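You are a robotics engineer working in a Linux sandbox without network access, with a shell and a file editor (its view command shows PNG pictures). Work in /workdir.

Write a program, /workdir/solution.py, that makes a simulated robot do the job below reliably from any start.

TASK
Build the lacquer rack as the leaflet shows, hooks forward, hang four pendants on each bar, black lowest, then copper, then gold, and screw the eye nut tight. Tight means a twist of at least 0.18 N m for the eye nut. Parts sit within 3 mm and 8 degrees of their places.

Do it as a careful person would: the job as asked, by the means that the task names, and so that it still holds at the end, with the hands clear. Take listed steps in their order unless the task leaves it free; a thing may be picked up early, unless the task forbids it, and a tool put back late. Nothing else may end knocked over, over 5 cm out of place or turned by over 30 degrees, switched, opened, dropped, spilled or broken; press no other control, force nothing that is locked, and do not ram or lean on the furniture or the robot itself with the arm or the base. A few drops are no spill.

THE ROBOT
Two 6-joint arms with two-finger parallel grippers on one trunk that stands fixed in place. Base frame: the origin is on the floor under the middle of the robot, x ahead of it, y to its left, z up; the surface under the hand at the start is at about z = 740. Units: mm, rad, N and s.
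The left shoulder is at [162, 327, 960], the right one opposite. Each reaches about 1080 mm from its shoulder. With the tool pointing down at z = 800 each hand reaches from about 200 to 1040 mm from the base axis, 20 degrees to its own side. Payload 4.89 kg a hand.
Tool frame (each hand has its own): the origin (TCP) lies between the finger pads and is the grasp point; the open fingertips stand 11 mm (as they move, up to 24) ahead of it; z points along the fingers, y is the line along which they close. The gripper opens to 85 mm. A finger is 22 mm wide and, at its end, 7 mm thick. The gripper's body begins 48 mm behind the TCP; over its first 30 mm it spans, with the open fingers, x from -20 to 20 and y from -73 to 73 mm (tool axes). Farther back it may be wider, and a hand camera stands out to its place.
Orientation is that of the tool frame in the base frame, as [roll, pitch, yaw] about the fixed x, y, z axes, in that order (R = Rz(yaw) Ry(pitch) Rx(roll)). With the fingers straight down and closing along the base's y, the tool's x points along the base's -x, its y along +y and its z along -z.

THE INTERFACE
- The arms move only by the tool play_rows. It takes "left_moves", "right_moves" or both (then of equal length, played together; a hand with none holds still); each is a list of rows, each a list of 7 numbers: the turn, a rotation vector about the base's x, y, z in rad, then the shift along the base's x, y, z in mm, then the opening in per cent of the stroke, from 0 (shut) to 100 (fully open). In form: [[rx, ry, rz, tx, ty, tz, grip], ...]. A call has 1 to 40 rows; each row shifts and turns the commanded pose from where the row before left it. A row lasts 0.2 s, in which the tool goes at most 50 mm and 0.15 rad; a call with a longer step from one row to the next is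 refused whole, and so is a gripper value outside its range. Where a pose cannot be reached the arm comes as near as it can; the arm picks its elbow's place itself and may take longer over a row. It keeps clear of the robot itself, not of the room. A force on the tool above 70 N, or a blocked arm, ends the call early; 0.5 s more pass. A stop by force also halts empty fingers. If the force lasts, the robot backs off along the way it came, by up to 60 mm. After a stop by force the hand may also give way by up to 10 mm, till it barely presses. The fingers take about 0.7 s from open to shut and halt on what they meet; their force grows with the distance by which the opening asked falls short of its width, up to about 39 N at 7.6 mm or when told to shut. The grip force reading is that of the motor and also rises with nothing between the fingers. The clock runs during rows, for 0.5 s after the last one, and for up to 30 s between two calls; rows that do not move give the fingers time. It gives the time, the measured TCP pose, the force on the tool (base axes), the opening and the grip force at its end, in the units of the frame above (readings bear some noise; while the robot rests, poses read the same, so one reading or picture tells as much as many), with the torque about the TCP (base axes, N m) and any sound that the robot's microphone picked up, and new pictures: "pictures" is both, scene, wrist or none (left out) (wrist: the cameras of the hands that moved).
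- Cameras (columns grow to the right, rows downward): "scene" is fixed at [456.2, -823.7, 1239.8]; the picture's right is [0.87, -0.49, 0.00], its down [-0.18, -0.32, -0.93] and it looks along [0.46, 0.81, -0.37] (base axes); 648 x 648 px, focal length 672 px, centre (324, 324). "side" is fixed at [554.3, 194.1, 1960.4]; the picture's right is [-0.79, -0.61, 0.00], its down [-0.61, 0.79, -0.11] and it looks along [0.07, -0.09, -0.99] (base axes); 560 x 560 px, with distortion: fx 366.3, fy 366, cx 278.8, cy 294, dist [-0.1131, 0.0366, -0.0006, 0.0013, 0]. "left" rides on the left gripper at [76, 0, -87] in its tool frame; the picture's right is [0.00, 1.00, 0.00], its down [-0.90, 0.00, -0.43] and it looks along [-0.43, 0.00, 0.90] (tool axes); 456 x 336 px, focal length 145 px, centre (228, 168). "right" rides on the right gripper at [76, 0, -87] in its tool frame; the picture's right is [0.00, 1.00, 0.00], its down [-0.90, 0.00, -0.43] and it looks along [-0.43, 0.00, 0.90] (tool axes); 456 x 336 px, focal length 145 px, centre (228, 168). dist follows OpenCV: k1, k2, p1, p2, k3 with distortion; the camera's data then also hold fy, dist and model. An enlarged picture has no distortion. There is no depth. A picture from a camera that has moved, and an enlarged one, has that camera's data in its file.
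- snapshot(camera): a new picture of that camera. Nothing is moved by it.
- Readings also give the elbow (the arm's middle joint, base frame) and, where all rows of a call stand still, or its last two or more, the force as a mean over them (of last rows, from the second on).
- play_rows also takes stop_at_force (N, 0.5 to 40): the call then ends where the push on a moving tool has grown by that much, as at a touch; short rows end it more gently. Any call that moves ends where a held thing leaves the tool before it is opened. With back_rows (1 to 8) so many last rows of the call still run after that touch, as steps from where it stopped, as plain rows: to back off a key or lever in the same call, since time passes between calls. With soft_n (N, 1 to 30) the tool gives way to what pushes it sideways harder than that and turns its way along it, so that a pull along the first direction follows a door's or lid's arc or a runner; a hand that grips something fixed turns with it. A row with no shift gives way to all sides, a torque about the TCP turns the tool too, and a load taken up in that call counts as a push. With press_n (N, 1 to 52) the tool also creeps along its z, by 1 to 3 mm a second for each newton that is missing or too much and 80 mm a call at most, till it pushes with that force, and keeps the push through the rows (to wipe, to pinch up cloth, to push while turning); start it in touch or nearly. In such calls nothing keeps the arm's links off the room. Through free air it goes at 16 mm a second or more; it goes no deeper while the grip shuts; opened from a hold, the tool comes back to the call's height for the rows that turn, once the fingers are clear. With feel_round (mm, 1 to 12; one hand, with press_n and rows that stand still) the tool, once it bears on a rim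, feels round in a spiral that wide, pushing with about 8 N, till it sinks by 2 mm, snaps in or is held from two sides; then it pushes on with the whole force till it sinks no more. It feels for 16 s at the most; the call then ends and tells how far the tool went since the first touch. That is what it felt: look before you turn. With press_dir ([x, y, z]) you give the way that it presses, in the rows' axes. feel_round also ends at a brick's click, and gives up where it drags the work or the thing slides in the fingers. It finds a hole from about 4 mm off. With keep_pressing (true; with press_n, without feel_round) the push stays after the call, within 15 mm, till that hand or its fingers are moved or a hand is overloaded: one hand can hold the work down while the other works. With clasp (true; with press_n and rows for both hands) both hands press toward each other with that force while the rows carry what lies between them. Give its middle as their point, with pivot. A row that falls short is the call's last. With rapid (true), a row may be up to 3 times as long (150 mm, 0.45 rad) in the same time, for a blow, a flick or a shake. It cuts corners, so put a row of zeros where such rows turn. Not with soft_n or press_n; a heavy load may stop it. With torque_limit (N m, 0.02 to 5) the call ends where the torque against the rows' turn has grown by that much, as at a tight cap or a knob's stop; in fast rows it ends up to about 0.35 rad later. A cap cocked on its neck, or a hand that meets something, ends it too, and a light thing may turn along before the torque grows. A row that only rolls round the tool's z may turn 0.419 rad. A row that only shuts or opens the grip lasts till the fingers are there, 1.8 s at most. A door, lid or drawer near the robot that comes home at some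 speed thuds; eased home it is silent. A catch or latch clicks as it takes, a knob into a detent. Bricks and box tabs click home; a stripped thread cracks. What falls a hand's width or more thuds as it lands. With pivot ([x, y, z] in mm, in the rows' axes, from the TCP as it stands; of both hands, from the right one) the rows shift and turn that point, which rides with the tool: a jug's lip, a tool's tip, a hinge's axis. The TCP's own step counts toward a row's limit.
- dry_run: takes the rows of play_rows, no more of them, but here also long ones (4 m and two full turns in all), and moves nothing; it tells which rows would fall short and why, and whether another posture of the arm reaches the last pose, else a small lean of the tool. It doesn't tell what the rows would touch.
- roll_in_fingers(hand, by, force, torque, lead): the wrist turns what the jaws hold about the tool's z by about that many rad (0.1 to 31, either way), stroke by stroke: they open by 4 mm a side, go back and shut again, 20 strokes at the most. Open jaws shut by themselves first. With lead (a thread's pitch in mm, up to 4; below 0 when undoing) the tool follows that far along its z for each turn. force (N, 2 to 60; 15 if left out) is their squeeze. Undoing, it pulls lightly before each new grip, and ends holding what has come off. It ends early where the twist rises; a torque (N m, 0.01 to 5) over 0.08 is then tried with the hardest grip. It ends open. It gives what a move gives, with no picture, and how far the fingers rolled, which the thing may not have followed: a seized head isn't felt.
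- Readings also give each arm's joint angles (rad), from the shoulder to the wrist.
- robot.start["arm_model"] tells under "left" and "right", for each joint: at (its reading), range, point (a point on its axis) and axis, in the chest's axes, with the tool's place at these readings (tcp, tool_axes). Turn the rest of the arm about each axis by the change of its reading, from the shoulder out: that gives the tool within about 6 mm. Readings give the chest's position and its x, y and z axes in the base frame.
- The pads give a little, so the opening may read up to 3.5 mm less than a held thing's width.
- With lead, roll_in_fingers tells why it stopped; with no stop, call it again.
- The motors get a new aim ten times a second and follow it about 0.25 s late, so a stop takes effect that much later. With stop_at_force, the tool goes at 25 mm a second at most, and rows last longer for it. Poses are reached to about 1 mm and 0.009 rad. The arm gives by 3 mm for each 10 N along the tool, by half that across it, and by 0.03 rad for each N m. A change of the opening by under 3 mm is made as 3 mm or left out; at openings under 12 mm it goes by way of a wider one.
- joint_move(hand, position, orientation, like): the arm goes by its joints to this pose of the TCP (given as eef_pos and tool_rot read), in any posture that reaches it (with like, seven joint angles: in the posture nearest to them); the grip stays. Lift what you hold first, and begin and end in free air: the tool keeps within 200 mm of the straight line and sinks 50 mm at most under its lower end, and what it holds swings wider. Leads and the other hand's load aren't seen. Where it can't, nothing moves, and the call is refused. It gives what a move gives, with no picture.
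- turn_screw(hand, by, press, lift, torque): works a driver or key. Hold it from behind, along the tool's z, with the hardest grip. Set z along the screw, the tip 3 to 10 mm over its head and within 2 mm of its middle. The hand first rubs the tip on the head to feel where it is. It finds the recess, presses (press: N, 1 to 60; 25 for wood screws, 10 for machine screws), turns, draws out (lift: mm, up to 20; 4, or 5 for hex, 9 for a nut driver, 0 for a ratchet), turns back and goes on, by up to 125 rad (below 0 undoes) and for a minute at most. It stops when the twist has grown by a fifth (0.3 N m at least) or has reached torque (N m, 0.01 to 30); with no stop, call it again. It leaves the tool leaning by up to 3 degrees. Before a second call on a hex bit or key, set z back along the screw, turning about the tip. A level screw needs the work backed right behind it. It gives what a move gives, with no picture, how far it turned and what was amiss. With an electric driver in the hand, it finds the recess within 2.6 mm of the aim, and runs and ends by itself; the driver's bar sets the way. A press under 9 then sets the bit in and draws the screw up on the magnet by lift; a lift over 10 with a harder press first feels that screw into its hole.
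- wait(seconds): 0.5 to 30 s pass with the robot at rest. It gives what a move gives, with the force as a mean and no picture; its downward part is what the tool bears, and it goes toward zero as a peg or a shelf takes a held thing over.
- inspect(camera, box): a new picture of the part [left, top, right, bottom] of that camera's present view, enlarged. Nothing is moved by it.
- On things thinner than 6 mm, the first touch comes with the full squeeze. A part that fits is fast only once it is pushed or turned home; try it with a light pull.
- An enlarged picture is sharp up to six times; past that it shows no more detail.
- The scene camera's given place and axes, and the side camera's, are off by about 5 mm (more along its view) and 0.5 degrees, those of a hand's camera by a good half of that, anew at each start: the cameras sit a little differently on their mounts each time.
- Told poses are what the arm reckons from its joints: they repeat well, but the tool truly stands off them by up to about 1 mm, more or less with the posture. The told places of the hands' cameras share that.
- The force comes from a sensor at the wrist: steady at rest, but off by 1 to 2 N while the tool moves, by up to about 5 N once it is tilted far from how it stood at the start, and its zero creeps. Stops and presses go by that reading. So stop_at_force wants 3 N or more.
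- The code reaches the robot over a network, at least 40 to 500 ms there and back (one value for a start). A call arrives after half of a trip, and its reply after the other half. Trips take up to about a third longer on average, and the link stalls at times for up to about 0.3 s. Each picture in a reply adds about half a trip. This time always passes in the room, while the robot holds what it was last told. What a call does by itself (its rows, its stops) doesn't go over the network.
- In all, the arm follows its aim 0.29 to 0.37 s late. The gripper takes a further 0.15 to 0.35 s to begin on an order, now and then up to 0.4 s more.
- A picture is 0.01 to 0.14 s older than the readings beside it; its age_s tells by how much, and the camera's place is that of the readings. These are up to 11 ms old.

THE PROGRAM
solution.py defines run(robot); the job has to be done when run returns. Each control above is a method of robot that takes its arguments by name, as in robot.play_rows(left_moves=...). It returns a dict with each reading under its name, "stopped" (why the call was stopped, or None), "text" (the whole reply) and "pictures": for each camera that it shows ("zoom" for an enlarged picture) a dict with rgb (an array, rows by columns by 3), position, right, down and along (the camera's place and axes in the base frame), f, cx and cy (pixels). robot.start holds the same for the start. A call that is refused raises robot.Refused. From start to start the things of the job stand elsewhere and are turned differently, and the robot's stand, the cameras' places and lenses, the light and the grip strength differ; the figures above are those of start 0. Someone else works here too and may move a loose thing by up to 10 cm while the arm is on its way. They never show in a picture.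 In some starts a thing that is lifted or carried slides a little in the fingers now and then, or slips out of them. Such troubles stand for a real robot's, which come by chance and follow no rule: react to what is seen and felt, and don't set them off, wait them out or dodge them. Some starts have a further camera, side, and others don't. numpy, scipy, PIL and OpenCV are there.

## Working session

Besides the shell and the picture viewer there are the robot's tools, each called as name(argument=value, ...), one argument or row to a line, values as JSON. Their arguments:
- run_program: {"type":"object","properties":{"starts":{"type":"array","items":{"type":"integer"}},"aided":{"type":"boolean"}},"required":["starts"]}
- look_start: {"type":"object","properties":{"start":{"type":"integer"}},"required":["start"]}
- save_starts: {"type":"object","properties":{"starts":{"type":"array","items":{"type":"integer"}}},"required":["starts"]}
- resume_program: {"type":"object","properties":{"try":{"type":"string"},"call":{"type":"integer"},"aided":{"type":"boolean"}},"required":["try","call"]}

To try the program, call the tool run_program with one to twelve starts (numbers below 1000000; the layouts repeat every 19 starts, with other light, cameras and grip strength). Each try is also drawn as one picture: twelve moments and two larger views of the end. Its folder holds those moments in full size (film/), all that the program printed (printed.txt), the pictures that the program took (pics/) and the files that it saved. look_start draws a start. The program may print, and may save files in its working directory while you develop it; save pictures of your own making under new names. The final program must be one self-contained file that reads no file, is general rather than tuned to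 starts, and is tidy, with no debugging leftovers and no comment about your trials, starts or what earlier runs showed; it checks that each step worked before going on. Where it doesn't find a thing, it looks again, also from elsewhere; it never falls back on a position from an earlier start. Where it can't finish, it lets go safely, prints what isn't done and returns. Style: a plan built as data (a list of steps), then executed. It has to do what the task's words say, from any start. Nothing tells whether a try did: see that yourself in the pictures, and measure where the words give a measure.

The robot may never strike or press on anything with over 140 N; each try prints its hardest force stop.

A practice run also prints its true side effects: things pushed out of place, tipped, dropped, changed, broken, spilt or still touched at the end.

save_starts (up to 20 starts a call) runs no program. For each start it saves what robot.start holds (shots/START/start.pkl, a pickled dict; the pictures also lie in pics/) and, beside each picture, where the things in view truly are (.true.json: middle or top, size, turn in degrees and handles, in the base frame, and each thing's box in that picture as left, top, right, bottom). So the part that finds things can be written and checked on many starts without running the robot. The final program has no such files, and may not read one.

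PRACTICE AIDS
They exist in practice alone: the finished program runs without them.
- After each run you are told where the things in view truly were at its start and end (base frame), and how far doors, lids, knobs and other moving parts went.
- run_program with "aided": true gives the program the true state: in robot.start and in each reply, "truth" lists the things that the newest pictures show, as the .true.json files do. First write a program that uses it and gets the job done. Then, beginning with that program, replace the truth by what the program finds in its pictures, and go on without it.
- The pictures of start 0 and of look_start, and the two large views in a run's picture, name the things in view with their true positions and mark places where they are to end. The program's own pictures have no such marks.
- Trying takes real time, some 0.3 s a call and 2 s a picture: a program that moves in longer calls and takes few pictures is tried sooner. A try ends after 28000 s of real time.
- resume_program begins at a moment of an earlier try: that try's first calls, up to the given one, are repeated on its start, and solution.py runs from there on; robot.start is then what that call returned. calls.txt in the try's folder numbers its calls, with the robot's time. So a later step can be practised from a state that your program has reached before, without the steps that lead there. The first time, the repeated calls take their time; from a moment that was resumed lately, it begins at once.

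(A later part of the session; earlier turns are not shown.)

```bash
cd /workdir; cat dev/src/30_camera.py dev/src/40_fit.py dev/src/45_survey.py
```

```text
# ---------------------------------------------------------------- the hand cameras

PICTURE_SIZE, FOCAL_LENGTH = vec(456, 336), 145.2
NOMINAL_MOUNT = Pose((76.3, 0, -87.1), unit(np.array([[0, 1, 0], [-0.9028, 0, -0.43], [-0.43, 0, 0.9028]])).T)
MOUNT_SPREAD = vec(2.5, 2.5, 2.5, 0.005, 0.005, 0.005)
# Stretches of the open gripper's outline as its camera sees it (one side, tool frame).
GRIPPER_OUTLINE = np.array([
    [[10.9, 42.47, 7.6], [11.1, 48.11, 7.67]], [[-2.65, 41.91, 9.1], [8.22, 41.66, 8.53]],
    [[-9.09, 41.95, -24.59], [-8.3, 41.57, 3.71]], [[14.12, 46.82, 1.45], [14.15, 46.82, -3.68]],
    [[10.46, 53.24, -8.19], [10.51, 53.27, -24.43]], [[19.78, 16.54, -64.41], [19.57, 29.49, -49.26]],
    [[14.17, 7.9, -50.71], [14.03, 13.88, -50.64]], [[14.05, 1.67, -52.2], [14.21, 6.58, -50.96]],
    [[12.5, 16.03, -52.54], [12.85, 18.78, -54.21]], [[12.7, 19.44, -54.58], [12.44, 21.42, -56.4]]])

RED, YELLOW, LIGHT = range(3)
# A colour is a product of ramps (channel, value that counts for nothing, value that counts in full).
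COLOURS = {
    "wood": [(RED, -0.09, -0.05), (RED, 0.10, 0.06), (YELLOW, -0.17, -0.11), (YELLOW, 0.17, 0.11), (LIGHT, -0.9, -0.6)],
    "green": [(RED, -0.2, -0.5), (YELLOW, -0.35, -0.15)],
    "slate": [(RED, -0.08, -0.17), (RED, -0.5, -0.38), (YELLOW, -0.18, -0.32), (YELLOW, -0.75, -0.55), (LIGHT, 0.15, -0.1)],
    "white": [(RED, -0.38, -0.28), (YELLOW, -0.08, -0.22), (YELLOW, -0.65, -0.48), (LIGHT, -0.8, -0.3)],
    "steel": [(RED, -0.5, -0.38), (RED, 0.0, -0.08), (YELLOW, -0.05, -0.18)],
    "gold": [(RED, -0.25, -0.12), (RED, 0.3, 0.17), (YELLOW, 0.08, 0.3)],
    "copper": [(RED, 0.12, 0.3)],
    "black": [(LIGHT, -0.75, -1.15), (RED, 0.25, 0.12), (YELLOW, 0.2, 0.05)],
    "grey": [(RED, -0.03, -0.12), (RED, -0.5, -0.38), (YELLOW, -0.12, -0.28), (YELLOW, -0.8, -0.62), (LIGHT, 0.25, 0.0)],
    "salmon": [(RED, 0.06, 0.16), (LIGHT, -0.1, 0.1)],
    "glare": [(RED, -0.3, -0.2), (YELLOW, -0.25, -0.15), (LIGHT, 0.2, 0.32)],
    "brown": [(RED, -0.06, 0.02), (YELLOW, -0.35, -0.2), (LIGHT, -0.3, -0.6)],
}
# Glossy lacquer that faces the light takes on other colours.
SHEENS = {"black": ("grey",), "copper": ("salmon", "glare"), "gold": ("glare",)}


def shades(colour):
    """The sets of colours that a thing of a colour may show."""
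    return [(colour,)] + [(colour, *SHEENS.get(colour, ()))] * (colour in SHEENS)


def sample(image, pixels):
    """The image between its pixels; `pixels` has any shape that ends in (column, row)."""
    spots = pixels.reshape(-1, 2).astype(np.float32)
    rows = np.resize(spots, (len(spots) // 1024 + 1, 1024, 2))
    values = cv2.remap(image, rows, None, cv2.INTER_LINEAR, borderMode=cv2.BORDER_REPLICATE)
    return values.reshape(-1, *image.shape[2:])[:len(spots)].reshape(*pixels.shape[:-1], *image.shape[2:])


def ramp(value, low, high):
    return np.clip((value - low) / (high - low), 0, 1)


@functools.lru_cache(maxsize=None)
def scatter(dimensions, count):
    """Evenly spread points in a ball of radius 2.5, the first at its middle."""
    points = qmc.Halton(dimensions, scramble=False).random(count * 2 ** max(dimensions - 2, 1)) * 2 - 1
    return 2.5 * np.vstack([np.zeros(dimensions), points[np.linalg.norm(points, axis=1) < 1][:count]])


def log_colours(rgb):
    """Redness, yellowness and brightness, as logarithms."""
    red, green, blue = np.log(np.moveaxis(rgb, -1, 0) + 5)
    return np.stack([red - green, green - blue, (red + green + blue) / 3], -1)


class View:
    """One picture of a hand camera, with the camera's frame and the hand that stands in its way."""

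    def __init__(self, picture, camera, hand_pose=None, gap=85, bench=None):
        self.rgb = cv2.GaussianBlur(picture["rgb"].astype(np.float32), (0, 0), 0.6)
        self.focal = picture["f"]
        self.centre = vec(picture["cx"], picture["cy"]) - 0.5
        self.camera, self.hand_pose, self.hand, self.bench = camera, hand_pose, hand_shape(round(gap)), bench

    def project(self, points):
        local = (points - self.camera.p) @ self.camera.R
        return local[..., :2] / np.maximum(local[..., 2:], 1e-3) * self.focal + self.centre

    def frames(self, pixels, border=1.0):
        return ((pixels >= border) & (pixels <= PICTURE_SIZE - 1 - border)).all(-1)

    def behind_hand(self, points):
        back = self.hand_pose.inverse()
        eye, points = back @ self.camera.p, back @ points
        return np.any([piece.crosses(eye, points, 0.99) for piece in self.hand.coloured], 0)

    def tint(self):
        """Each pixel's colour against that of the bare bench."""
        colours = log_colours(self.rgb) - self.bench.astype(np.float32)
        glare = self.rgb[..., :2] > 243
        colours[..., :2] = np.where(glare & (self.rgb[..., 2:] < 225), np.maximum(colours[..., :2], 0), colours[..., :2])
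        wood = (np.abs(colours) < (0.06, 0.12, 0.8)).all(-1)
        if wood.mean() > 0.1:
            colours[..., 2] -= np.median(colours[wood, 2])
        return colours

    def likeness(self, *colours):
        """How much each pixel looks like any of some colours, from 0 to 1."""
        ramps = [[ramp(self.tint[..., channel], *ends) for channel, *ends in COLOURS[colour]] for colour in colours]
        return np.max([np.prod(factors, 0) for factors in ramps], 0)

    def silhouette(self, bodies, grow):
        """A mask of convex bodies, each given by its corners, grown by some pixels."""
        mask = np.zeros(self.rgb.shape[:2], np.float32)
        for corners in bodies:
            if ((corners - self.camera.p) @ self.camera.R[:, 2]).min() > 1:
                pixels = np.clip(self.project(corners), -9000, 9000)
                cv2.fillConvexPoly(mask, cv2.convexHull(pixels.round().astype(np.int32)), 1.0)
        return cv2.dilate(mask, np.ones((2 * grow + 1, 2 * grow + 1), np.uint8))

    def depths(self, points):
        """For each pixel, the distance of the farthest of some points near it, or zero."""
        pixels, picture = self.project(points), np.zeros(self.rgb.shape[:2], np.float32)
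        inside = self.frames(pixels)
        np.maximum.at(picture, tuple(np.rint(pixels[inside]).astype(int).T[::-1]), np.linalg.norm(points[inside] - self.camera.p, axis=1))
        return cv2.dilate(picture, np.ones((9, 9), np.uint8))

    def hand_mask(self):
        return self.silhouette([self.hand_pose @ piece.corners for piece in self.hand.coloured], 2)

    def shows(self, points):
        """Pixels of far points, and whether each is in the picture and clear of the hand."""
        pixels = self.project(points)
        return pixels, self.frames(pixels) & (sample(self.hand_mask, pixels) < 0.5)


def calibrate_mount(picture):
    """The camera's place on the hand, from the outline of the open gripper, and the share of it that was seen."""
    points, tangents = [], []
    for mirror in (1, -1):
        for a, b in GRIPPER_OUTLINE * (1, mirror, 1):
            n = max(3, int(np.linalg.norm(b - a) / 1.5))
            points.append(a + (np.arange(n)[:, None] + 0.5) / n * (b - a))
            tangents.append(np.tile(unit(b - a) * mirror, (n, 1)))
    points, tangents = np.vstack(points), np.vstack(tangents)
    view = View(picture, NOMINAL_MOUNT)
    grey = view.rgb.mean(2)
    normals = unit(view.project(points + 0.01 * tangents) - view.project(points))[:, ::-1] * (1, -1)

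    def project(offset):
        """The outline's pixels; the seventh number widens it, as blur and exposure do."""
        view.camera = NOMINAL_MOUNT.nudged(offset[:6] * MOUNT_SPREAD)
        return view.project(points) + 0.3 * offset[6] * normals

    def contrast(offset, width):
        pixels = project(offset)
        outside, inside = sample(grey, pixels + width * normals), sample(grey, pixels - width * normals)
        return np.minimum((outside - inside) / (outside + inside + 20), 0.35).mean()

    offset = np.zeros(7)
    for spread, width in ((1.3, 7), (0.3, 3)):
        trials = offset + spread * scatter(3, 1200) @ np.eye(3, 7)
        offset = max(trials, key=lambda trial: contrast(trial, width))
    for reach in (6, 4, 2.5, 2, 1.5):
        pixels = project(offset)
        steps = np.arange(-reach - 1, reach + 1.01, 0.25)
        profile = sample(grey, pixels[:, None] + steps[:, None] * normals[:, None])
        rise, steps = profile[:, 8:] - profile[:, :-8], steps[4:-4]
        strength = rise / (profile[:, 8:] + profile[:, :-8] + 20)
        rise = rise * (np.abs(steps - steps[strength.argmax(1), None]) <= 1.51)
        peak = np.maximum(rise - rise.max(1, keepdims=True) / 2, 0)
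        edges = pixels + normals * (peak @ steps / (peak.sum(1) + 1e-9))[:, None]
        trust = ramp(strength.max(1), 0.05, 0.18)
        for _ in range(4):
            miss, *others = [((project(offset + d) - edges) * normals).sum(1) for d in 1e-3 * np.eye(8, 7, -1)]
            slopes = (np.array(others) - miss).T / 1e-3
            weights = trust / (1 + (3 * miss / reach) ** 2) ** 2 * (2 / reach) ** 2
            offset = offset - np.linalg.solve(slopes.T @ (slopes * weights[:, None]) + np.eye(7),
                                              slopes.T @ (weights * miss) + offset)
    return NOMINAL_MOUNT.nudged(offset[:6] * MOUNT_SPREAD), float(np.mean(trust * (np.abs(miss) < 1)))


# ---------------------------------------------------------------- fitting a shape to pictures

CLEAR_MATCH, GOOD_MATCH, FAIR_MATCH, POOR_MATCH = 0.7, 0.6, 0.5, 0.35
OPPONENT = np.array([[0.33, 0.33, 0.33], [1.6, -1.6, 0], [0.5, 0.9, -1.4]], np.float32)


def freedoms(frame=None, **spread):
    """Ways in which a pose may be off, as rows (shift, turn): x, y, z in mm and rx, ry, rz in degrees."""
    axes = np.eye(3) if frame is None else frame
    rows = [np.r_[size * axes[:, "xyz".index(name)], 0, 0, 0] if len(name) == 1 else
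            np.r_[0, 0, 0, np.radians(size) * axes[:, "xyz".index(name[1])]] for name, size in spread.items()]
    return np.array(rows)


def outline(shape, pose, view, others=()):
    """The visible outline: its points, their outward normals in the picture, and which are of the shape's colour."""
    eye = pose.inverse() @ view.camera.p
    loops = [(piece.contour(eye), piece.middle, 1, piece in shape.coloured) for piece in shape.pieces]
    loops += [(np.stack([rim, np.roll(rim, 1, 0)], 1), rim.mean(0), -1, True) for rim in shape.holes]
    found = []
    for edges, middle, outward, coloured in loops:
        if not len(edges):
            continue
        ends = np.clip(view.project(pose @ edges), -600, 1000)
        run = np.r_[0, np.cumsum(np.linalg.norm(ends[:, 1] - ends[:, 0], axis=1) + 1e-6)]
        spacing = max(2.0, run[-1] / 220)
        where = np.interp(np.arange(spacing / 2, run[-1], spacing), run, np.arange(len(run)))
        a, b = edges[where.astype(int)].transpose(1, 0, 2)
        normal = unit(np.cross(b - a, a - eye))
        normal *= outward * np.sign(((a - middle) * normal).sum(1))[:, None]
        found.append(np.c_[a + (where % 1)[:, None] * (b - a), normal, np.full((len(a), 2), (coloured, outward))])
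    found = np.vstack(found)
    found = found[view.frames(view.project(pose @ found[:, :3]), 3)]
    points, normals = pose @ found[:, :3], found[:, 3:6] @ pose.R.T
    beside = points + 0.4 * normals
    hidden = shape.hides(pose, view.camera.p, beside, 10.0) & (found[:, 7] > 0) | view.behind_hand(beside)
    for other, place in others:
        hidden |= other.hides(place, view.camera.p, beside, 0.99)
    return points[~hidden], unit(normals @ view.camera.R[:, :2])[~hidden], found[~hidden, 6] > 0


def edge_profile(view, colour, points, normals, coloured, steps):
    """The strength of colour edges along each normal, and how well each suits the rim of that colour."""
    lines = view.project(points)[:, None] + steps[:, None] * normals[:, None]
    shift = normals[:, None]
    strength = np.linalg.norm((sample(view.rgb, lines + shift) - sample(view.rgb, lines - shift)) @ OPPONENT.T, axis=-1)
    strength /= (sample(view.rgb, lines + 4 * shift) + sample(view.rgb, lines - 4 * shift)).mean(-1) / 2 + 15
    masks = [view.likeness(*shade) for shade in shades(colour)]
    suits = [(0.2 + 0.8 * sample(mask, lines - 1.5 * shift)) * (1 - 0.6 * sample(mask, lines + 2 * shift)) for mask in masks]
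    suits = np.where(coloured[:, None], np.max(suits, 0), 0.6)
    return strength, suits * ramp(strength, 0.04, 0.22) * view.frames(lines)


@dataclass
class Fit:
    pose: Pose
    match: float = 0.0   # how much of the outline of the shape's colour lies on suitable edges
    extra: float = 0.0   # the same for the other pieces
    count: int = 0       # how many points of the outline were in view
    worst: float = 0.0   # the match in the worst view

    @property
    def score(self):
        return self.match + self.extra / 2


def clearly_best(expected, other):
    """The expected fit, unless another is clearly better."""
    return other if other.match > expected.match + 0.05 else expected


def fit(shape, colour, pose, views, free, others=()):
    """Moves a pose within its freedoms till the shape's outline lies on the edges in the views."""
    start, offset, result = pose, np.zeros(len(free)), Fit(pose)
    for scale in (1.0, 0.45, 0.2, 0.08, 0, 0):
        pose, rows = start.nudged(offset @ free), []
        for view in views:
            points, normals, coloured = outline(shape, pose, view, others)
            if coloured.sum() >= 8:
                moved = points + 0.01 * (free[:, None, :3] + np.cross(free[:, None, 3:], points - pose.p))
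                slopes = ((view.project(moved) - view.project(points)) * normals).sum(-1).T / 0.01
                rows.append((view, points, normals, coloured, slopes))
        if not rows:
            return Fit(start)
        if scale:
            trials = scale * scatter(len(free), 700)
            score = np.zeros(len(trials))
            for view, points, normals, coloured, slopes in rows:
                swing = scale * np.linalg.norm(slopes, axis=1)
                reach = int(min(2.5 * swing.max(), 150)) + 2
                _, table = edge_profile(view, colour, points, normals, coloured, np.arange(-reach, reach + 1.0))
                slack = 0.08 * len(free) * np.median(swing)
                table = ndimage.maximum_filter1d(table, 2 * int(slack / 2) + 1)
                table = ndimage.gaussian_filter1d(table, 0.5 + slack / 2)
                index = np.clip(np.rint(slopes @ trials.T).astype(int) + reach, 0, 2 * reach)
                score += np.take_along_axis(table, index, 1).sum(0)
            offset = offset + trials[np.argmax(score * (1 - 0.01 * ((offset + trials) ** 2).sum(1)))]
            continue
        steps, gathered = np.arange(-3, 3.01, 0.25), []
        for view, points, normals, coloured, slopes in rows:
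            strength, table = edge_profile(view, colour, points, normals, coloured, steps)
            best = np.argmax(table * np.sqrt(strength) * np.exp(-steps ** 2 / 12), 1)
            strength = strength * (np.abs(steps - steps[best, None]) <= 1.01)
            peak = np.maximum(strength - 0.7 * strength.max(1, keepdims=True), 0)
            gathered.append(np.c_[peak @ steps / (peak.sum(1) + 1e-9), table[np.arange(len(best)), best], coloured, slopes])
        miss, trust, coloured, slopes = np.split(np.vstack(gathered), (1, 2, 3), 1)
        # One more unknown widens the whole outline, as blur and exposure do.
        slopes, step = np.c_[slopes, np.ones(len(slopes))], np.zeros(len(free) + 1)
        for _ in range(4):
            left = miss[:, 0] - slopes @ step
            weights = trust[:, 0] / (1 + (left / 1.5) ** 2) ** 2 * min(1, 60 / len(left))
            step += np.linalg.solve(slopes.T @ (slopes * weights[:, None]) + np.eye(len(step)),
                                    slopes.T @ (weights * left) - np.r_[offset, 0] - step)
        offset = offset + step[:-1]
        hits, coloured = trust[:, 0] * ramp(np.abs(left), 2.5, 1.0), coloured[:, 0] > 0
        each = np.split(hits, np.cumsum([len(part) for part in gathered])[:-1])
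        result = Fit(start.nudged(offset @ free), hits[coloured].mean(), hits[~coloured].sum() / (np.sum(~coloured) + 5) / 0.6,
                     int(coloured.sum()), min((part.sum() + 5) / (len(part) + 10) for part in each))
    return result


# ---------------------------------------------------------------- finding things on the bench

CELL = 2.5
BENCH = np.stack(np.meshgrid(np.arange(200, 1200, CELL), np.arange(-660, 660, CELL), [TABLE], indexing="ij"), -1)[:, :, 0]


@dataclass
class Rest:
    """A way in which a kind of thing lies."""
    pose: Pose            # the thing's frame when its middle is over the origin, at yaw zero
    yaw_step: float       # how finely its top view must be turned to find it
    twins: tuple = (0,)   # turns that give nearly the same top view
    level: bool = True    # whether it needs nothing to lean on


def leaning(slope):
    return Rest(Pose((0, 0, 1.5 + PENDANT_RADIUS * math.sin(math.radians(slope))), turn(Y, slope - 90)), 30, (0, 180), False)


# The first rest of each kind is the one in which it is laid out.
RESTS = {
    "stocked stand": [Rest(Pose(), 6)],
    "foot": [Rest(Pose((-25, 0, 0)), 6, (0, 180))],
    "bar": [Rest(pose, 3, (0, 180)) for pose in (Pose(), Pose((8, 0, 11), turn(Y, -90)), Pose(HUB_HEIGHT * Z, turn(X, 180)))],
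    "sleeve": [Rest(Pose(), 360), Rest(Pose((-27, 0, 13), turn(Y, 90)), 15)],
    "nut": [Rest(Pose((-17, 0, 16.5), turn(Y, 108.6)), 30, tuple(range(0, 360, 45))), Rest(Pose(), 360, (0, 45, 90, 135))],
    "pendant": [Rest(Pose(1.5 * Z, turn(Y, -90)), 360), Rest(Pose(PENDANT_RADIUS * Z), 12), leaning(35), leaning(68)],
}
SPINS = [Pose(R=turn(Z, yaw)) for yaw in range(0, 360, 15)]
# The turns that leave a kind of thing looking the same.
TWINS = {"foot": SPINS[:1], "bar": SPINS[:1], "pendant": SPINS[::12], "nut": SPINS[::12],
         "sleeve": SPINS + [Pose(SLEEVE_LENGTH * Z, turn(X, 180)) @ spin for spin in SPINS]}
ROUND_AXIS = {"pendant": "x", "nut": "z"}
PENDANT_TINTS = {"black": (0.03, -0.15, -1.75), "copper": (0.53, 0.27, -0.85), "gold": (0.11, 0.62, -0.68)}


def levelled(kind, pose):
    """The nearest pose in which a thing rests on level ground. A nut that lies is rolled about its own axis."""
    if kind == "nut" and pose.R[2, 2] < 0.9:
        pose = pose @ Pose(R=turn(Z, np.degrees(np.arctan(pose.R[2, 1] / pose.R[2, 0]))))
    ups = [pose.R @ twin.R @ rest.pose.R[2] for rest in RESTS[kind] if rest.level for twin in TWINS[kind]]
    ups += [unit(Z - pose.R[2, 0] * pose.R[:, 0] + 1e-9)] * (kind == "pendant")
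    up, middle = max(ups, key=lambda up: up[2]), SHAPES[kind].pieces[0].middle
    R = turn(np.cross(up, Z) + 1e-9, angle(up, Z)) @ pose.R
    return Pose(pose @ middle - R @ middle, R)


def within(place, radius):
    """The part of the bench round a place."""
    return np.linalg.norm((BENCH - place)[..., :2], axis=-1) < radius


def bench_colour(views):
    """The commonest colour that a camera sees in the bench's plane."""
    seen = []
    for view in views:
        pixels, shown = view.shows(BENCH[100:320:4, 80:-80:4].reshape(-1, 3))
        seen.append(log_colours(sample(view.rgb, pixels[shown])))
    seen = np.vstack(seen)
    seen = seen[(seen[:, RED] > 0.03) & (seen[:, YELLOW] > 0.15)]
    near = (np.abs(seen - np.median(seen, 0)) < (0.08, 0.15, 1.0)).all(1)
    return np.median(seen[near], 0)


def top_view(views, measure, height, bodies=()):
    """A measure of the views' pixels as seen from above, at a height over the bench, past some known bodies."""
    points = BENCH + height * Z
    total, weight = np.zeros((2, *BENCH.shape[:2]), np.float32)
    for view in views:
        pixels, shown = view.shows(points)
        steep = shown * (1 - sample(view.silhouette(bodies, 2), pixels)) * np.abs(unit(points - view.camera.p)[..., 2]) ** 4
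        total += steep * sample(measure(view), pixels)
        weight += steep
    return total / (weight + 0.02)


def like(*colours):
    return lambda view: view.likeness(*colours)


def not_wood(view):
    return cv2.dilate(1 - view.likeness("wood"), np.ones((3, 3), np.uint8))


def peaks(picture, least, count):
    """The cells of the highest peaks of a map of the bench."""
    cells = np.argwhere((picture == ndimage.maximum_filter(picture, 11)) & (picture > least))
    return sorted(map(tuple, cells), key=lambda cell: -picture[cell])[:count]


def likely_places(views, kind, colours, rest, area, count, others=()):
    """The places (x, y, yaw) within an area where the top view looks most like a thing at rest."""
    bodies = [rest.pose @ piece.corners for piece in SHAPES[kind].coloured]
    corners, colours = np.vstack(bodies), [*colours, *PENDANT_TINTS] if kind == "stocked stand" else colours
    height = (corners[:, 2].max() + corners[:, 2].min()) / 2
    known = [pose @ piece.corners for shape, pose in others for piece in shape.coloured]
    picture = top_view(views, like(*colours), height, [body for body in known if body[:, 2].max() > TABLE + height + 3])
    half = int(np.linalg.norm(corners[:, :2], axis=1).max() / CELL) + 8
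    best, yaws = np.zeros((2, *picture.shape))
    for yaw in np.arange(0, 180, rest.yaw_step):
        stamp = np.zeros((2 * half + 1, 2 * half + 1), np.uint8)
        for body in bodies:
            cells = (body @ turn(Z, yaw).T)[:, 1::-1] / CELL + half
            cv2.fillConvexPoly(stamp, cv2.convexHull((cells * 16).astype(np.int32)), 1, shift=4)
        away = ndimage.distance_transform_edt(stamp == 0)
        around = (away > 2) & (away < 7)
        score = area * cv2.filter2D(picture, -1, stamp / stamp.sum() - around / around.sum())
        yaws[score > best], best = yaw, np.maximum(best, score)
    return [(*BENCH[cell][:2], yaws[cell]) for cell in peaks(best, 0.08, count)]


def nearest_views(views, place):
    """The four views that show a place best from above."""
    views = [view for view in views if view.frames(view.project(place), -20) and unit(view.camera.p - place)[2] > 0.5]
    return sorted(views, key=lambda view: np.linalg.norm(view.camera.p - place) / view.focal)[:4]


def resting_freedoms(kind, pose, spread, tilted=False):
    """The ways in which a thing that rests may be off by about `spread` mm."""
    swing = np.degrees(spread / np.linalg.norm(SHAPES[kind].corners @ pose.R[:2].T, axis=1).max())
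    free = [freedoms(x=spread, y=spread)]
    if kind != "sleeve" or abs(pose.R[2, 2]) < 0.9:
        free.append(freedoms(rz=swing))
    if kind == "nut" and pose.R[2, 2] < 0.9:
        free.append(freedoms(pose.R, rz=10))
    if tilted:
        free += [freedoms(z=spread), freedoms(pose.R, rx=swing, ry=2 * spread, rz=swing)]
    return np.vstack(free)


def slot_freedoms(pose):
    return freedoms(pose.R, x=1.5, y=2, z=0.5, rx=3, ry=2)


def search(views, kind, colour, area, count, others, rests, tilted=False):
    """Fits of the things of a kind that the views show within an area, the best first."""
    found, distinct = [], []
    for rest, shade in itertools.product(rests, shades(colour)):
        for x, y, yaw in likely_places(views, kind, shade, rest, area, count, others):
            seeing = nearest_views(views, vec(x, y, TABLE + 15))
            for pose in (flat(x, y, yaw + twin) @ rest.pose for twin in rest.twins):
                found.append(fit(SHAPES[kind], colour, pose, seeing, resting_freedoms(kind, pose, 4.0, tilted), others))
    for one in sorted(found, key=lambda one: -one.score):
        skin = one.pose @ SHAPES[kind].skin
        if tilted or all(SHAPES[kind].distance(other.pose.inverse() @ skin) > 0 for other in distinct):
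            distinct.append(one)
    return distinct


def best_spin(views, kind, colour, pose, free, others):
    """The best fit of a thing whose turn about its own round axis isn't known."""
    if kind not in ROUND_AXIS:
        return fit(SHAPES[kind], colour, pose, views, free, others)
    axis = ROUND_AXIS[kind]
    free = np.vstack([free, freedoms(pose.R, **{"r" + axis: 8})])
    spins = [Pose(R=turn(np.eye(3)["xyz".index(axis)], spin)) for spin in range(0, 360, 30)]
    fits = [fit(SHAPES[kind], colour, pose @ spin, views, free, others) for spin in spins]
    most = max(one.count for one in fits)
    return max(fits, key=lambda one: one.match * (one.count + most))


def can_lie(kind, found, others):
    """Whether a fit stays out of the bench and of some other things, and touches one of them or is clear enough without."""
    skin = found.pose @ SHAPES[kind].skin
    gap = min([skin[:, 2].min() - TABLE] + [shape.distance(place.inverse() @ skin, 30.0) for shape, place in others])
    return -4 < gap < (30 if found.match > CLEAR_MATCH else 6)


def search_fallen(views, kind, colour, area, others):
    """Fits of a thing that may lie any way up, on the bench or on something low."""
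    rests = [replace(rest, pose=rest.pose + lift * Z) for rest in RESTS[kind] for lift in (0, 9, 18)]
    found = [one for one in search(views, kind, colour, area, 2, others, rests, True) if can_lie(kind, one, others)]
    return [best_spin(views, kind, colour, one.pose, resting_freedoms(kind, one.pose, 1.2, True), others) for one in found[:3]]


def pendant_colour(views, pose):
    """The colour of the pendant that stands in a slot, or None if none is seen there."""
    face = np.array([(0, y, z) for y in (-19, -15, -11, 11, 15, 19) for z in range(0, 17, 4) if math.hypot(y, z) < 22])
    seen = [np.zeros((0, 3))]
    for view in views:
        ray = unit(pose.inverse() @ view.camera.p)
        if abs(ray[0]) > 0.2 and ray[2] > 0.6:
            pixels, shown = view.shows(pose @ face)
            shown &= ~SHAPES["pendant"].hides(pose @ Pose(36 * np.sign(ray[0]) * X), view.camera.p, pose @ face)
            seen.append(sample(view.tint, pixels[shown]))
    seen = np.vstack(seen)
    if len(seen) < 10:
        return None
    misses = {colour: np.linalg.norm((np.median(seen, 0) - tint) * (1, 0.7, 0.35)) for colour, tint in PENDANT_TINTS.items()}
    colour = min(misses, key=misses.get)
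    return colour if misses[colour] < 0.27 else None
```

```bash
cd /workdir; cat dev/src/50_world.py dev/src/55_space.py
```

```text
# ---------------------------------------------------------------- what is on the bench

KIT = (("foot", "slate", 1), ("bar", "green", 3), ("sleeve", "white", 3), ("nut", "gold", 1),
       ("pendant", "black", 4), ("pendant", "copper", 4), ("pendant", "gold", 4))
FLOOR, LEVELS = BENCH[::3, ::3], np.arange(0, 330, 3 * CELL)
# What the work needs of the bench round the foot and round a stand, each in its own frame.
WORK_AREA = box((-50, 105), (-150, 150), (0, 60))
STAND_AREA = box((-125, 125), (-55, 55), (0, 20))


@dataclass(eq=False)
class Thing:
    kind: str
    colour: str
    pose: Pose
    seat: Pose = None   # its place in the foot's frame, once it is a part of the rack
    sure: bool = True   # false from when a hand goes for it till it is seen again

    @property
    def shape(self):
        return SHAPES[self.kind]

    @property
    def middle(self):
        return self.pose @ self.shape.pieces[0].middle

    @property
    def name(self):
        return f"{self.colour} pendant" if self.kind == "pendant" else self.kind


def overlap(a, b):
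    return (np.linalg.norm(a.pose.p - b.pose.p) < 300
            and a.shape.distance(a.pose.inverse() @ (b.pose @ b.shape.skin), 1.0) < -1.0)


def carve(views, things):
    """Which cells of the space over the floor plan the clutter may fill.

    It ends where a view sees through to bare wood or to a known thing. It is tall only where the views agree
    on its colour, or where it is broad and reaches out of the pictures."""
    skins = np.vstack([thing.pose @ thing.shape.skin for thing in things] + [np.zeros((0, 3))])
    size = (*FLOOR.shape[:2], len(LEVELS))
    solid, seen = np.ones(size, bool), np.zeros(size, np.uint8)
    from_above, from_anywhere = np.full((2, *size, 4), -9, np.float16)
    for view in views:
        known = view.depths(skins)
        clear = cv2.medianBlur(((view.likeness("wood") > 0.4) | (known > 0)).astype(np.float32), 3)
        clear, known = cv2.erode(clear, np.ones((3, 3), np.uint8)), cv2.dilate(known, np.ones((3, 3), np.uint8))
        hues = cv2.erode(np.dstack([view.tint[..., :2], -view.tint[..., :2]]), np.ones((5, 5), np.uint8))
        for layer, level in enumerate(LEVELS):
            (pixels, shown), rays = view.shows(FLOOR + level * Z), FLOOR + level * Z - view.camera.p
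            depth, steep, hidden = np.linalg.norm(rays, axis=-1), unit(rays)[..., 2] < -0.55, sample(known, np.rint(pixels))
            shown &= (steep | (level < 200)) & ((hidden == 0) | (depth < hidden + 25))
            solid[shown, layer] &= sample(clear, pixels[shown]) < 0.5
            for bounds, chosen in ((from_above, shown & steep), (from_anywhere, shown)):
                bounds[chosen, layer] = np.maximum(bounds[chosen, layer], sample(hues, pixels[chosen]))
            seen[:, :, layer] += shown & steep
    clash_above, clash = ((bounds[..., :2] + bounds[..., 2:]).max(-1) > 0.2 for bounds in (from_above, from_anywhere))
    tops = solid[..., :1] * solid * (LEVELS + LEVELS[1])
    agreed = (tops * np.logical_and.accumulate(solid & ((seen >= 2) & ~clash | (LEVELS < 70)), 2)).max(2)
    unseen = (tops * ~np.logical_or.accumulate(clash_above & (LEVELS > 110), 2)).max(2)
    broad = ndimage.grey_opening(unseen * (unseen > 115), 11, mode="nearest")
    return solid & (LEVELS < np.maximum(agreed, broad)[..., None])


def shell(solid):
    """Points on the outside of some filled cells."""
    return FLOOR[0, 0] + np.argwhere(solid & ~ndimage.binary_erosion(solid, border_value=1)) * 3 * CELL


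def pith(solid):
    """The filled cells without their outer two, though not without the middle of a thin thing."""
    depth = ndimage.distance_transform_edt(solid, sampling=(1, 1, 9))
    return solid & (depth >= np.minimum(ndimage.maximum_filter(depth, (3, 3, 1)), 3))


@dataclass(eq=False)
class World:
    """The things of the job, the clutter round them and the free bench between."""
    things: list = field(default_factory=list)
    lost: list = field(default_factory=list)        # missing things, where they were last known
    searched: list = field(default_factory=list)    # suspects that have come to nothing since
    clutter: np.ndarray = None      # points on the clutter, taken generously
    core: np.ndarray = None         # the same, taken sparingly
    bench: np.ndarray = None        # a map of where the bench is
    elbow_room: np.ndarray = None   # a map of how far it is free of clutter
    bare: np.ndarray = None         # a map of where nothing but the job's things stood at first
    decoys: dict = None             # for each colour of a part, a map of the clutter that has it too

    def all(self, kind):
        return [thing for thing in self.things if thing.kind == kind]

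    @property
    def is_read(self):
        return len(self.all("foot")) == 1 and len(self.all("stand")) == 2

    @property
    def foot(self):
        return self.all("foot")[0]

    @property
    def rack(self):
        return [thing for thing in self.things if thing.seat]

    @property
    def loose(self):
        return [thing for thing in self.things if not thing.seat and thing.kind not in ("foot", "stand")]

    @property
    def pared(self):
        """The world with no more of the clutter than is surely there."""
        return replace(self, clutter=self.core)

    def lacking(self):
        return [(kind, colour) for kind, colour, count in KIT if sum(thing.colour == colour for thing in self.all(kind)) < count]

    def slots(self):
        return [stand.pose @ Pose((x, 0, SLOT_HEIGHT)) for stand in self.all("stand") for x in SLOTS]

    def slot_of(self, thing):
        """The slot that a thing stands in, or None."""
        return next((slot for slot in self.slots() if thing.kind == "pendant"
                     and np.linalg.norm(slot.p - thing.pose.p) < 8 and abs(slot.R[:, 0] @ thing.pose.R[:, 0]) > 0.9), None)

    def free_round(self, points):
        """How far the bench is free of clutter round each point."""
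        return ndimage.map_coordinates(self.elbow_room, ((points - FLOOR[0, 0])[:, :2] / (3 * CELL)).T, order=0)

    @property
    def site(self):
        """Where the rack is built: before the stands, where both hands reach its top. The foot keeps its heading."""
        if self.foot.seat:
            return self.foot.pose
        x, y, _ = np.mean([stand.pose.p for stand in self.all("stand")], 0)
        middle = vec(max(x - 255, 470) - 30 * self.foot.pose.R[0, 0], np.clip(y, -130, 130), TABLE)
        sites = [Pose(middle + (dx, dy, 0), self.foot.pose.R) for dx in (0, 20, 40) for dy in (0, -30, 30)]
        return max(sites, key=lambda site: min(self.free_round(site @ WORK_AREA).min(), 15))

    @property
    def work_space(self):
        """The room that the rack needs at its site, and the foot on its way there."""
        return Shape([self.site @ WORK_AREA, np.vstack([pose @ (PLATE * (1, 1, 3)) for pose in (self.foot.pose, self.site)])])

    def shift_rack(self, pose):
        """Gives the foot a new pose, and all that sits on it too."""
        change = pose @ self.foot.pose.inverse()
        for thing in {self.foot, *self.rack}:
            thing.pose = change @ thing.pose

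    def around(self, thing):
        """The shapes and poses of the things that may hide a thing."""
        return [(other.shape, other.pose) for other in self.things
                if other is not thing and np.linalg.norm(other.pose.p[:2] - thing.pose.p[:2]) < 260]

    def is_new(self, thing):
        return all(np.linalg.norm(other.middle - thing.middle) > 14 for other in self.all(thing.kind))

    def settle(self, thing):
        """Lays a thing that is nearly at rest onto the bench or the foot's plate, and lifts any other out of them."""
        level = levelled(thing.kind, thing.pose)
        corners, level_corners = thing.pose @ thing.shape.corners, level @ thing.shape.corners
        on_plate = self.foot.shape.coloured[0].distance(self.foot.pose.inverse() @ vec(*thing.middle[:2], TABLE + 8)) < 0
        ground = TABLE + PLATE_TOP * on_plate
        is_level = np.abs(level_corners - corners)[:, 2].max() < 3 or thing.kind == "nut"
        if is_level and abs(level_corners[:, 2].min() - ground) < 5:
            thing.pose = level + (ground - level_corners[:, 2].min()) * Z
        else:
            thing.pose = thing.pose + max(0.0, TABLE - corners[:, 2].min()) * Z

    def read(self, views):
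        """Finds the things as they are laid out."""
        wood = ndimage.binary_opening(top_view(views, like("wood"), 0) > 0.5, np.ones((9, 9)))
        self.bench = ndimage.binary_closing(np.logical_or.accumulate(wood, 0), np.ones((1, 61)), border_value=1)
        stands = search(views, "stocked stand", "brown", self.bench, 4, (), RESTS["stocked stand"])[:2]
        self.things = [Thing("stand", "brown", stand.pose) for stand in stands if stand.score > GOOD_MATCH]
        self.things += [Thing("pendant", colour, slot) for slot in self.slots() if (colour := pendant_colour(views, slot))]
        for kind, colour, count in KIT:
            for found in search(views, kind, colour, self.bench, 4 * count, (), RESTS[kind][:1]) if kind != "pendant" else ():
                thing = Thing(kind, colour, levelled(kind, found.pose))
                if found.match > GOOD_MATCH and (kind, colour) in self.lacking() and not any(overlap(other, thing) for other in self.things):
                    self.things.append(thing)
        self.map_clutter(views)
        cluttered = ndimage.zoom(self.elbow_room, 3, order=0)[:len(BENCH), :BENCH.shape[1]] < 10
        self.bare = ~cluttered & (ndimage.maximum_filter(self.unknown(views), 5) < 0.3)
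        self.decoys = {colour: cluttered & ndimage.binary_dilation(top_view(views, like(*shades(colour)[-1]), 8) > 0.2, iterations=4)
                       for _, colour, _ in KIT}

    def unknown(self, views):
        """A map of what stands on the bench besides the known things."""
        return top_view(views, not_wood, 22, [thing.pose @ piece.corners for thing in self.things for piece in thing.shape.pieces])

    def map_clutter(self, views):
        area = ndimage.binary_erosion(self.bench[::3, ::3], iterations=2, border_value=1)
        solid = carve(views, self.things) & area[..., None]
        self.elbow_room = ndimage.distance_transform_edt(area & ~solid[..., 0]) * 3 * CELL
        self.clutter, self.core = shell(ndimage.maximum_filter(solid, (2, 2, 1))) - (CELL, CELL, 0), shell(pith(solid))

    def confirms(self, views, thing):
        """Whether the views of a survey show a thing in its place."""
        free = resting_freedoms(thing.kind, thing.pose, 1.5)
        found = fit(thing.shape, thing.colour, thing.pose, nearest_views(views, thing.middle), free, self.around(thing))
        return thing.sure and found.match > 0.45

    def follow_foot(self, views):
        """Finds the foot again, with all that sits on it, if it has been moved."""
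        if not self.confirms(views, self.foot):
            for found in search(views, "foot", "slate", self.bench, 3, (), RESTS["foot"])[:1]:
                about = found.pose.R[:, 0] @ self.foot.pose.R[:, 0] < 0
                self.shift_rack(found.pose @ Pose(50 * X, turn(Z, 180)) if about else found.pose)
        self.foot.sure = True

    def review(self, views):
        """Counts the loose things as lost whose places are in doubt."""
        gone = [thing for thing in self.loose if not (thing.sure if thing.kind == "pendant" else self.confirms(views, thing))]
        missing = self.lacking()
        self.lost, self.searched = ([thing for thing in old if (thing.kind, thing.colour) in missing] for old in (self.lost, self.searched))
        self.things, self.lost = [thing for thing in self.things if thing not in gone], gone + self.lost

    def unexplained(self, colour):
        """The bench without the places that are known to have a colour."""
        known = [within(thing.middle, 14) for thing in self.things if thing.colour == colour]
        return self.bench & ~np.any([self.decoys[colour], *known], 0)

    def identify(self, views, suspect):
        """A thing of a suspect's kind as it lies, if close views show one round it."""
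        kind, colour, others = suspect.kind, suspect.colour, self.around(suspect)
        found = search_fallen(views, kind, colour, self.unexplained(colour) & within(suspect.middle, 120), others)
        found.append(best_spin(views, kind, colour, suspect.pose, resting_freedoms(kind, suspect.pose, 2.0, True), others))
        found = [one for one in found if can_lie(kind, one, others)]
        for slot in self.slots() if kind == "pendant" else ():
            if np.linalg.norm(slot.p - suspect.middle) < 90 and self.is_new(Thing(kind, colour, slot)):
                found.append(best_spin(views, kind, colour, slot, slot_freedoms(slot), others))
        for one in sorted(found, key=lambda one: -one.score):
            if one.match >= FAIR_MATCH and one.worst >= 0.25 and one.count >= 130 and self.is_new(thing := Thing(kind, colour, one.pose)):
                self.settle(thing)
                # In a slot the eye is hard to see; it is taken to be on top till the pendant is seen in the hand.
                thing.pose = self.slot_of(thing) or thing.pose
                return thing
        return None

    def suspects(self, views, kind, colour):
        """Things that the views of a survey hint at, or that were lost, the likeliest first."""
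        others = [(thing.shape, thing.pose) for thing in self.things]
        found = search(views, kind, colour, self.unexplained(colour), 3, others, RESTS[kind])
        poses = [slot for slot in self.slots() if kind == "pendant" and pendant_colour(views, slot) == colour]
        poses += [one.pose for one in found if one.match > GOOD_MATCH]
        news = ndimage.gaussian_filter((self.bare & (self.unknown(views) > 0.4)).astype(float), 4)
        poses += [Pose(BENCH[cell]) @ RESTS[kind][0].pose for cell in peaks(news, 0.12, 6)]
        for thing in self.lost:
            if (thing.kind, thing.colour) == (kind, colour):
                poses.append(thing.pose + min(0.0, TABLE + 5 - (thing.pose @ thing.shape.corners)[:, 2].min()) * Z)
        poses += [self.foot.pose @ Pose(30 * X) @ RESTS[kind][0].pose] + [one.pose for one in found if one.match <= GOOD_MATCH]
        return [thing for pose in poses if self.is_new(thing := Thing(kind, colour, pose))]

    def searches(self, suspect):
        """How often a suspect has been searched for in vain."""
        return sum(other.name == suspect.name and np.linalg.norm((other.middle - suspect.middle)[:2]) < 30 for other in self.searched)


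# ---------------------------------------------------------------- keeping clear

TRAVEL_ROOM = 15.0
BLOCKED = -100.0
ROW_SHIFT, ROW_TURN = 45.0, 0.125

# Places of the right hand (x, y, z, yaw, lean, roll); the left one mirrors them. The first is also where they wait.
LOOKOUTS = ((500, -410, 1050, 0, 0, 0), (510, -160, 1050, 0, 0, 0), (680, -190, 1050, 75, 45, 0),
            (730, -160, 1050, 0, 0, 0), (720, -430, 1050, 0, 0, 0), (880, -430, 1080, 0, 20, -140),
            (860, -170, 1080, 15, 20, -140))
LOOKOUT_SHIFTS = ((0, 0, 0), (-45, -35, 10), (-20, 25, 25))


def lookout(hand, place, shift=(0, 0, 0)):
    x, y, z, yaw, lean, roll = place
    mirror = -SIDE[hand]
    return Pose((vec(x, y, z) + shift) * (1, mirror, 1), tool(mirror * yaw, lean, mirror * roll))


def home(hand):
    return lookout(hand, LOOKOUTS[0])


def link_balls(hand, pose, slack):
    """Middles and radii of balls that enclose the arm from the elbow to the gripper, or None out of reach."""
    posture = arm_posture(hand, pose, slack)
    if posture is None:
        return None
    (elbow, forearm, knee, wrist), along = posture[1], pose.R[:, 2]
    side, step = unit(knee - forearm), unit(wrist - knee)
    rods = [(elbow + 7 * side, forearm + 7 * side, 14, 60), (forearm - 16 * side, knee + 6 * side, 8, 48),
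            (knee - 8 * step, wrist + 8 * step, 6, 48), (wrist - 16 * along, wrist + 66 * along, 5, 46)]
    return (np.vstack([np.linspace(a, b, count) for a, b, count, _ in rods]),
            np.concatenate([np.full(count, radius) for *_, count, radius in rods]))


def chart(hand, pose):
    """A tool pose as place, lean and yaw. Straight lines in these numbers keep the wrist within its range."""
    axis = np.cross(-Z, pose.R[:, 2])
    lean = unit(axis + 1e-12) * math.atan2(np.linalg.norm(axis), -pose.R[2, 2])
    yaw = heading(-Rotation.from_rotvec(-lean).apply(pose.R[:, 0]))
    posture = arm_posture(hand, pose, slack=0.15)
    unwound = -SIDE[hand] * np.degrees(posture[0][0] - posture[0][5]) if posture else 0.0
    return np.r_[pose.p, lean[:2], np.radians(unwound + wrap(yaw - unwound))]


def unchart(place):
    return Pose(place[:3], Rotation.from_rotvec(np.r_[place[3:5], 0]).as_matrix() @ tool(np.degrees(place[5])))


def rows_between(a, b):
    return np.maximum(np.linalg.norm((b - a)[..., :3], axis=-1) / ROW_SHIFT, np.linalg.norm((b - a)[..., 3:], axis=-1) / ROW_TURN)


@dataclass
class Load:
    """A shape that rides with the tool."""
    shape: Shape
    pose: Pose


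class Space:
    """What one arm has to keep clear of: the bench, all on it and the other arm."""

    def __init__(self, world, hand, other_pose, without=None, extra=()):
        balls, radii = link_balls(OTHER[hand], other_pose, 1.0)
        spokes = np.vstack([np.eye(3), -np.eye(3)])[:, None] * (radii[:, None] + 30)
        clouds = [world.clutter, (balls + spokes).reshape(-1, 3), other_pose @ (1.3 * hand_shape(85).corners), *extra]
        clouds += [thing.pose @ thing.shape.skin for thing in world.things if thing is not without]
        points = np.vstack(clouds)
        self.hand, self.points = hand, points[np.argsort(points[:, 0])]
        self.tall = cKDTree(thin_out(points[points[:, 2] > TABLE + 30], 8.0))

    def distance(self, shape, pose, limit):
        corners = pose @ shape.corners
        low, high = corners.min(0) - limit, corners.max(0) + limit
        near = self.points[slice(*np.searchsorted(self.points[:, 0], (low[0], high[0])))]
        near = near[(near[:, 1] > low[1]) & (near[:, 1] < high[1]) & (near[:, 2] > low[2]) & (near[:, 2] < high[2])]
        return shape.distance((near - pose.p) @ pose.R, limit)

    def room(self, pose, gap, load=None, limit=TRAVEL_ROOM, slack=0.0):
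        """How near arm, hand and load come to anything, up to a limit. The fingers may come near the bench."""
        links = link_balls(self.hand, pose, slack)
        if links is None:
            return BLOCKED
        (balls, radii), hand = links, hand_shape(round(gap))
        corners, fingers = pose @ hand.corners, hand.corners[:, 2] > -30
        x, y, _ = np.vstack([corners, balls[14:] - radii[14:, None] * X]).T
        at_trunk = (x < TRUNK_FRONT) & (np.abs(y) < TRUNK_SIDE)
        at_other_shoulder = (x < SHOULDER_FRONT) & (SIDE[self.hand] * y < -SHOULDER_SIDE)
        if corners[fingers, 2].min() < TABLE + 0.5 or (at_trunk | at_other_shoulder).any():
            return BLOCKED
        room = min(limit, corners[~fingers, 2].min() - TABLE, (balls[:, 2] - radii).min() - TABLE - 10,
                   (self.tall.query(balls, distance_upper_bound=120)[0] - radii).min() - 8)
        if load:
            room = min(room, (pose @ load.pose @ load.shape.corners)[:, 2].min() - TABLE)
            room = self.distance(load.shape, pose @ load.pose, room)
        return self.distance(hand, pose, room)

    def along(self, poses, gap):
        """The least room of the empty hand on the straight stretches through some poses."""
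        room = TRAVEL_ROOM
        for a, b in zip(poses, poses[1:]):
            for share in np.linspace(1, 0, int(np.linalg.norm(b.p - a.p) / 25) + 2):
                room = self.room(Pose(a.p + share * (b.p - a.p), a.R), gap, limit=room)
                if room <= 0:
                    return room
        return room

    def route(self, start, goal, gap, load, margin):
        """The poses at the corners of the quickest way to a goal that keeps a margin, or None."""
        @functools.lru_cache(maxsize=None)
        def room(place):
            return self.room(unchart(np.array(place)), gap, load, margin, slack=0.04)

        def passable(a, b):
            need = max(min(room(a), room(b)) - 1.5, -3)
            count = int(3 * rows_between(np.array(a), np.array(b))) + 1
            order = sorted(range(1, count), key=lambda i: -(i & -i))
            return all(room(tuple(np.add(a, np.subtract(b, a) * i / count))) >= need for i in order)

        def exits(place):
            back, inwards = -unchart(place).R[:, 2], unit((ARM_BASE[self.hand] - place[:3]) * (1, 1, 0))
            rises = [0, 35, 80, 140] + [rise for rise in vec(1030, 1090) - place[2] if rise > 160 or 0 < rise < 70]
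            shifts = [rise * Z for rise in rises] + [70 * back, 160 * back, 100 * inwards + 50 * Z, 200 * inwards + 120 * Z]
            return [place + np.r_[shift, 0, 0, 0] for shift in shifts]

        a, b = chart(self.hand, start), chart(self.hand, goal)
        ways_out, ways_in = exits(a), exits(b)
        stops = [np.r_[u[:3] + rise * Z, v[3:]] for u, v in ((a, b), (b, a)) for rise in (35, 90)]
        stops += [np.r_[x, SIDE[self.hand] * y, z, turned_to] for x in (380, 560, 740) for y in (-100, 120, 330)
                  for z in (930, 1080) for turned_to in (a[3:], b[3:], (a + b)[3:] / 2)]
        places = np.array([b, *ways_in, *ways_out, *stops])
        first_out, to_go = 1 + len(ways_in), rows_between(places, b)
        queue = [(rows_between(a, places[i]) + to_go[i], i, [tuple(a)]) for i in range(first_out, first_out + len(ways_out))]
        heapq.heapify(queue)
        reached = set()
        while queue:
            cost, i, way = heapq.heappop(queue)
            place = tuple(places[i])
            if i in reached or i and room(place) < margin or not passable(way[-1], place):
                continue
            way = way + [place] * (place != way[-1])
            if i == 0:
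                return [unchart(np.array(place)) for place in way[1:]] or [goal]
            reached.add(i)
            costs = cost - to_go[i] + rows_between(places[i], places) + 1.5 + to_go
            for j in set(range(i >= first_out, len(places))) - reached:
                heapq.heappush(queue, (costs[j], j, way))
        return None
```

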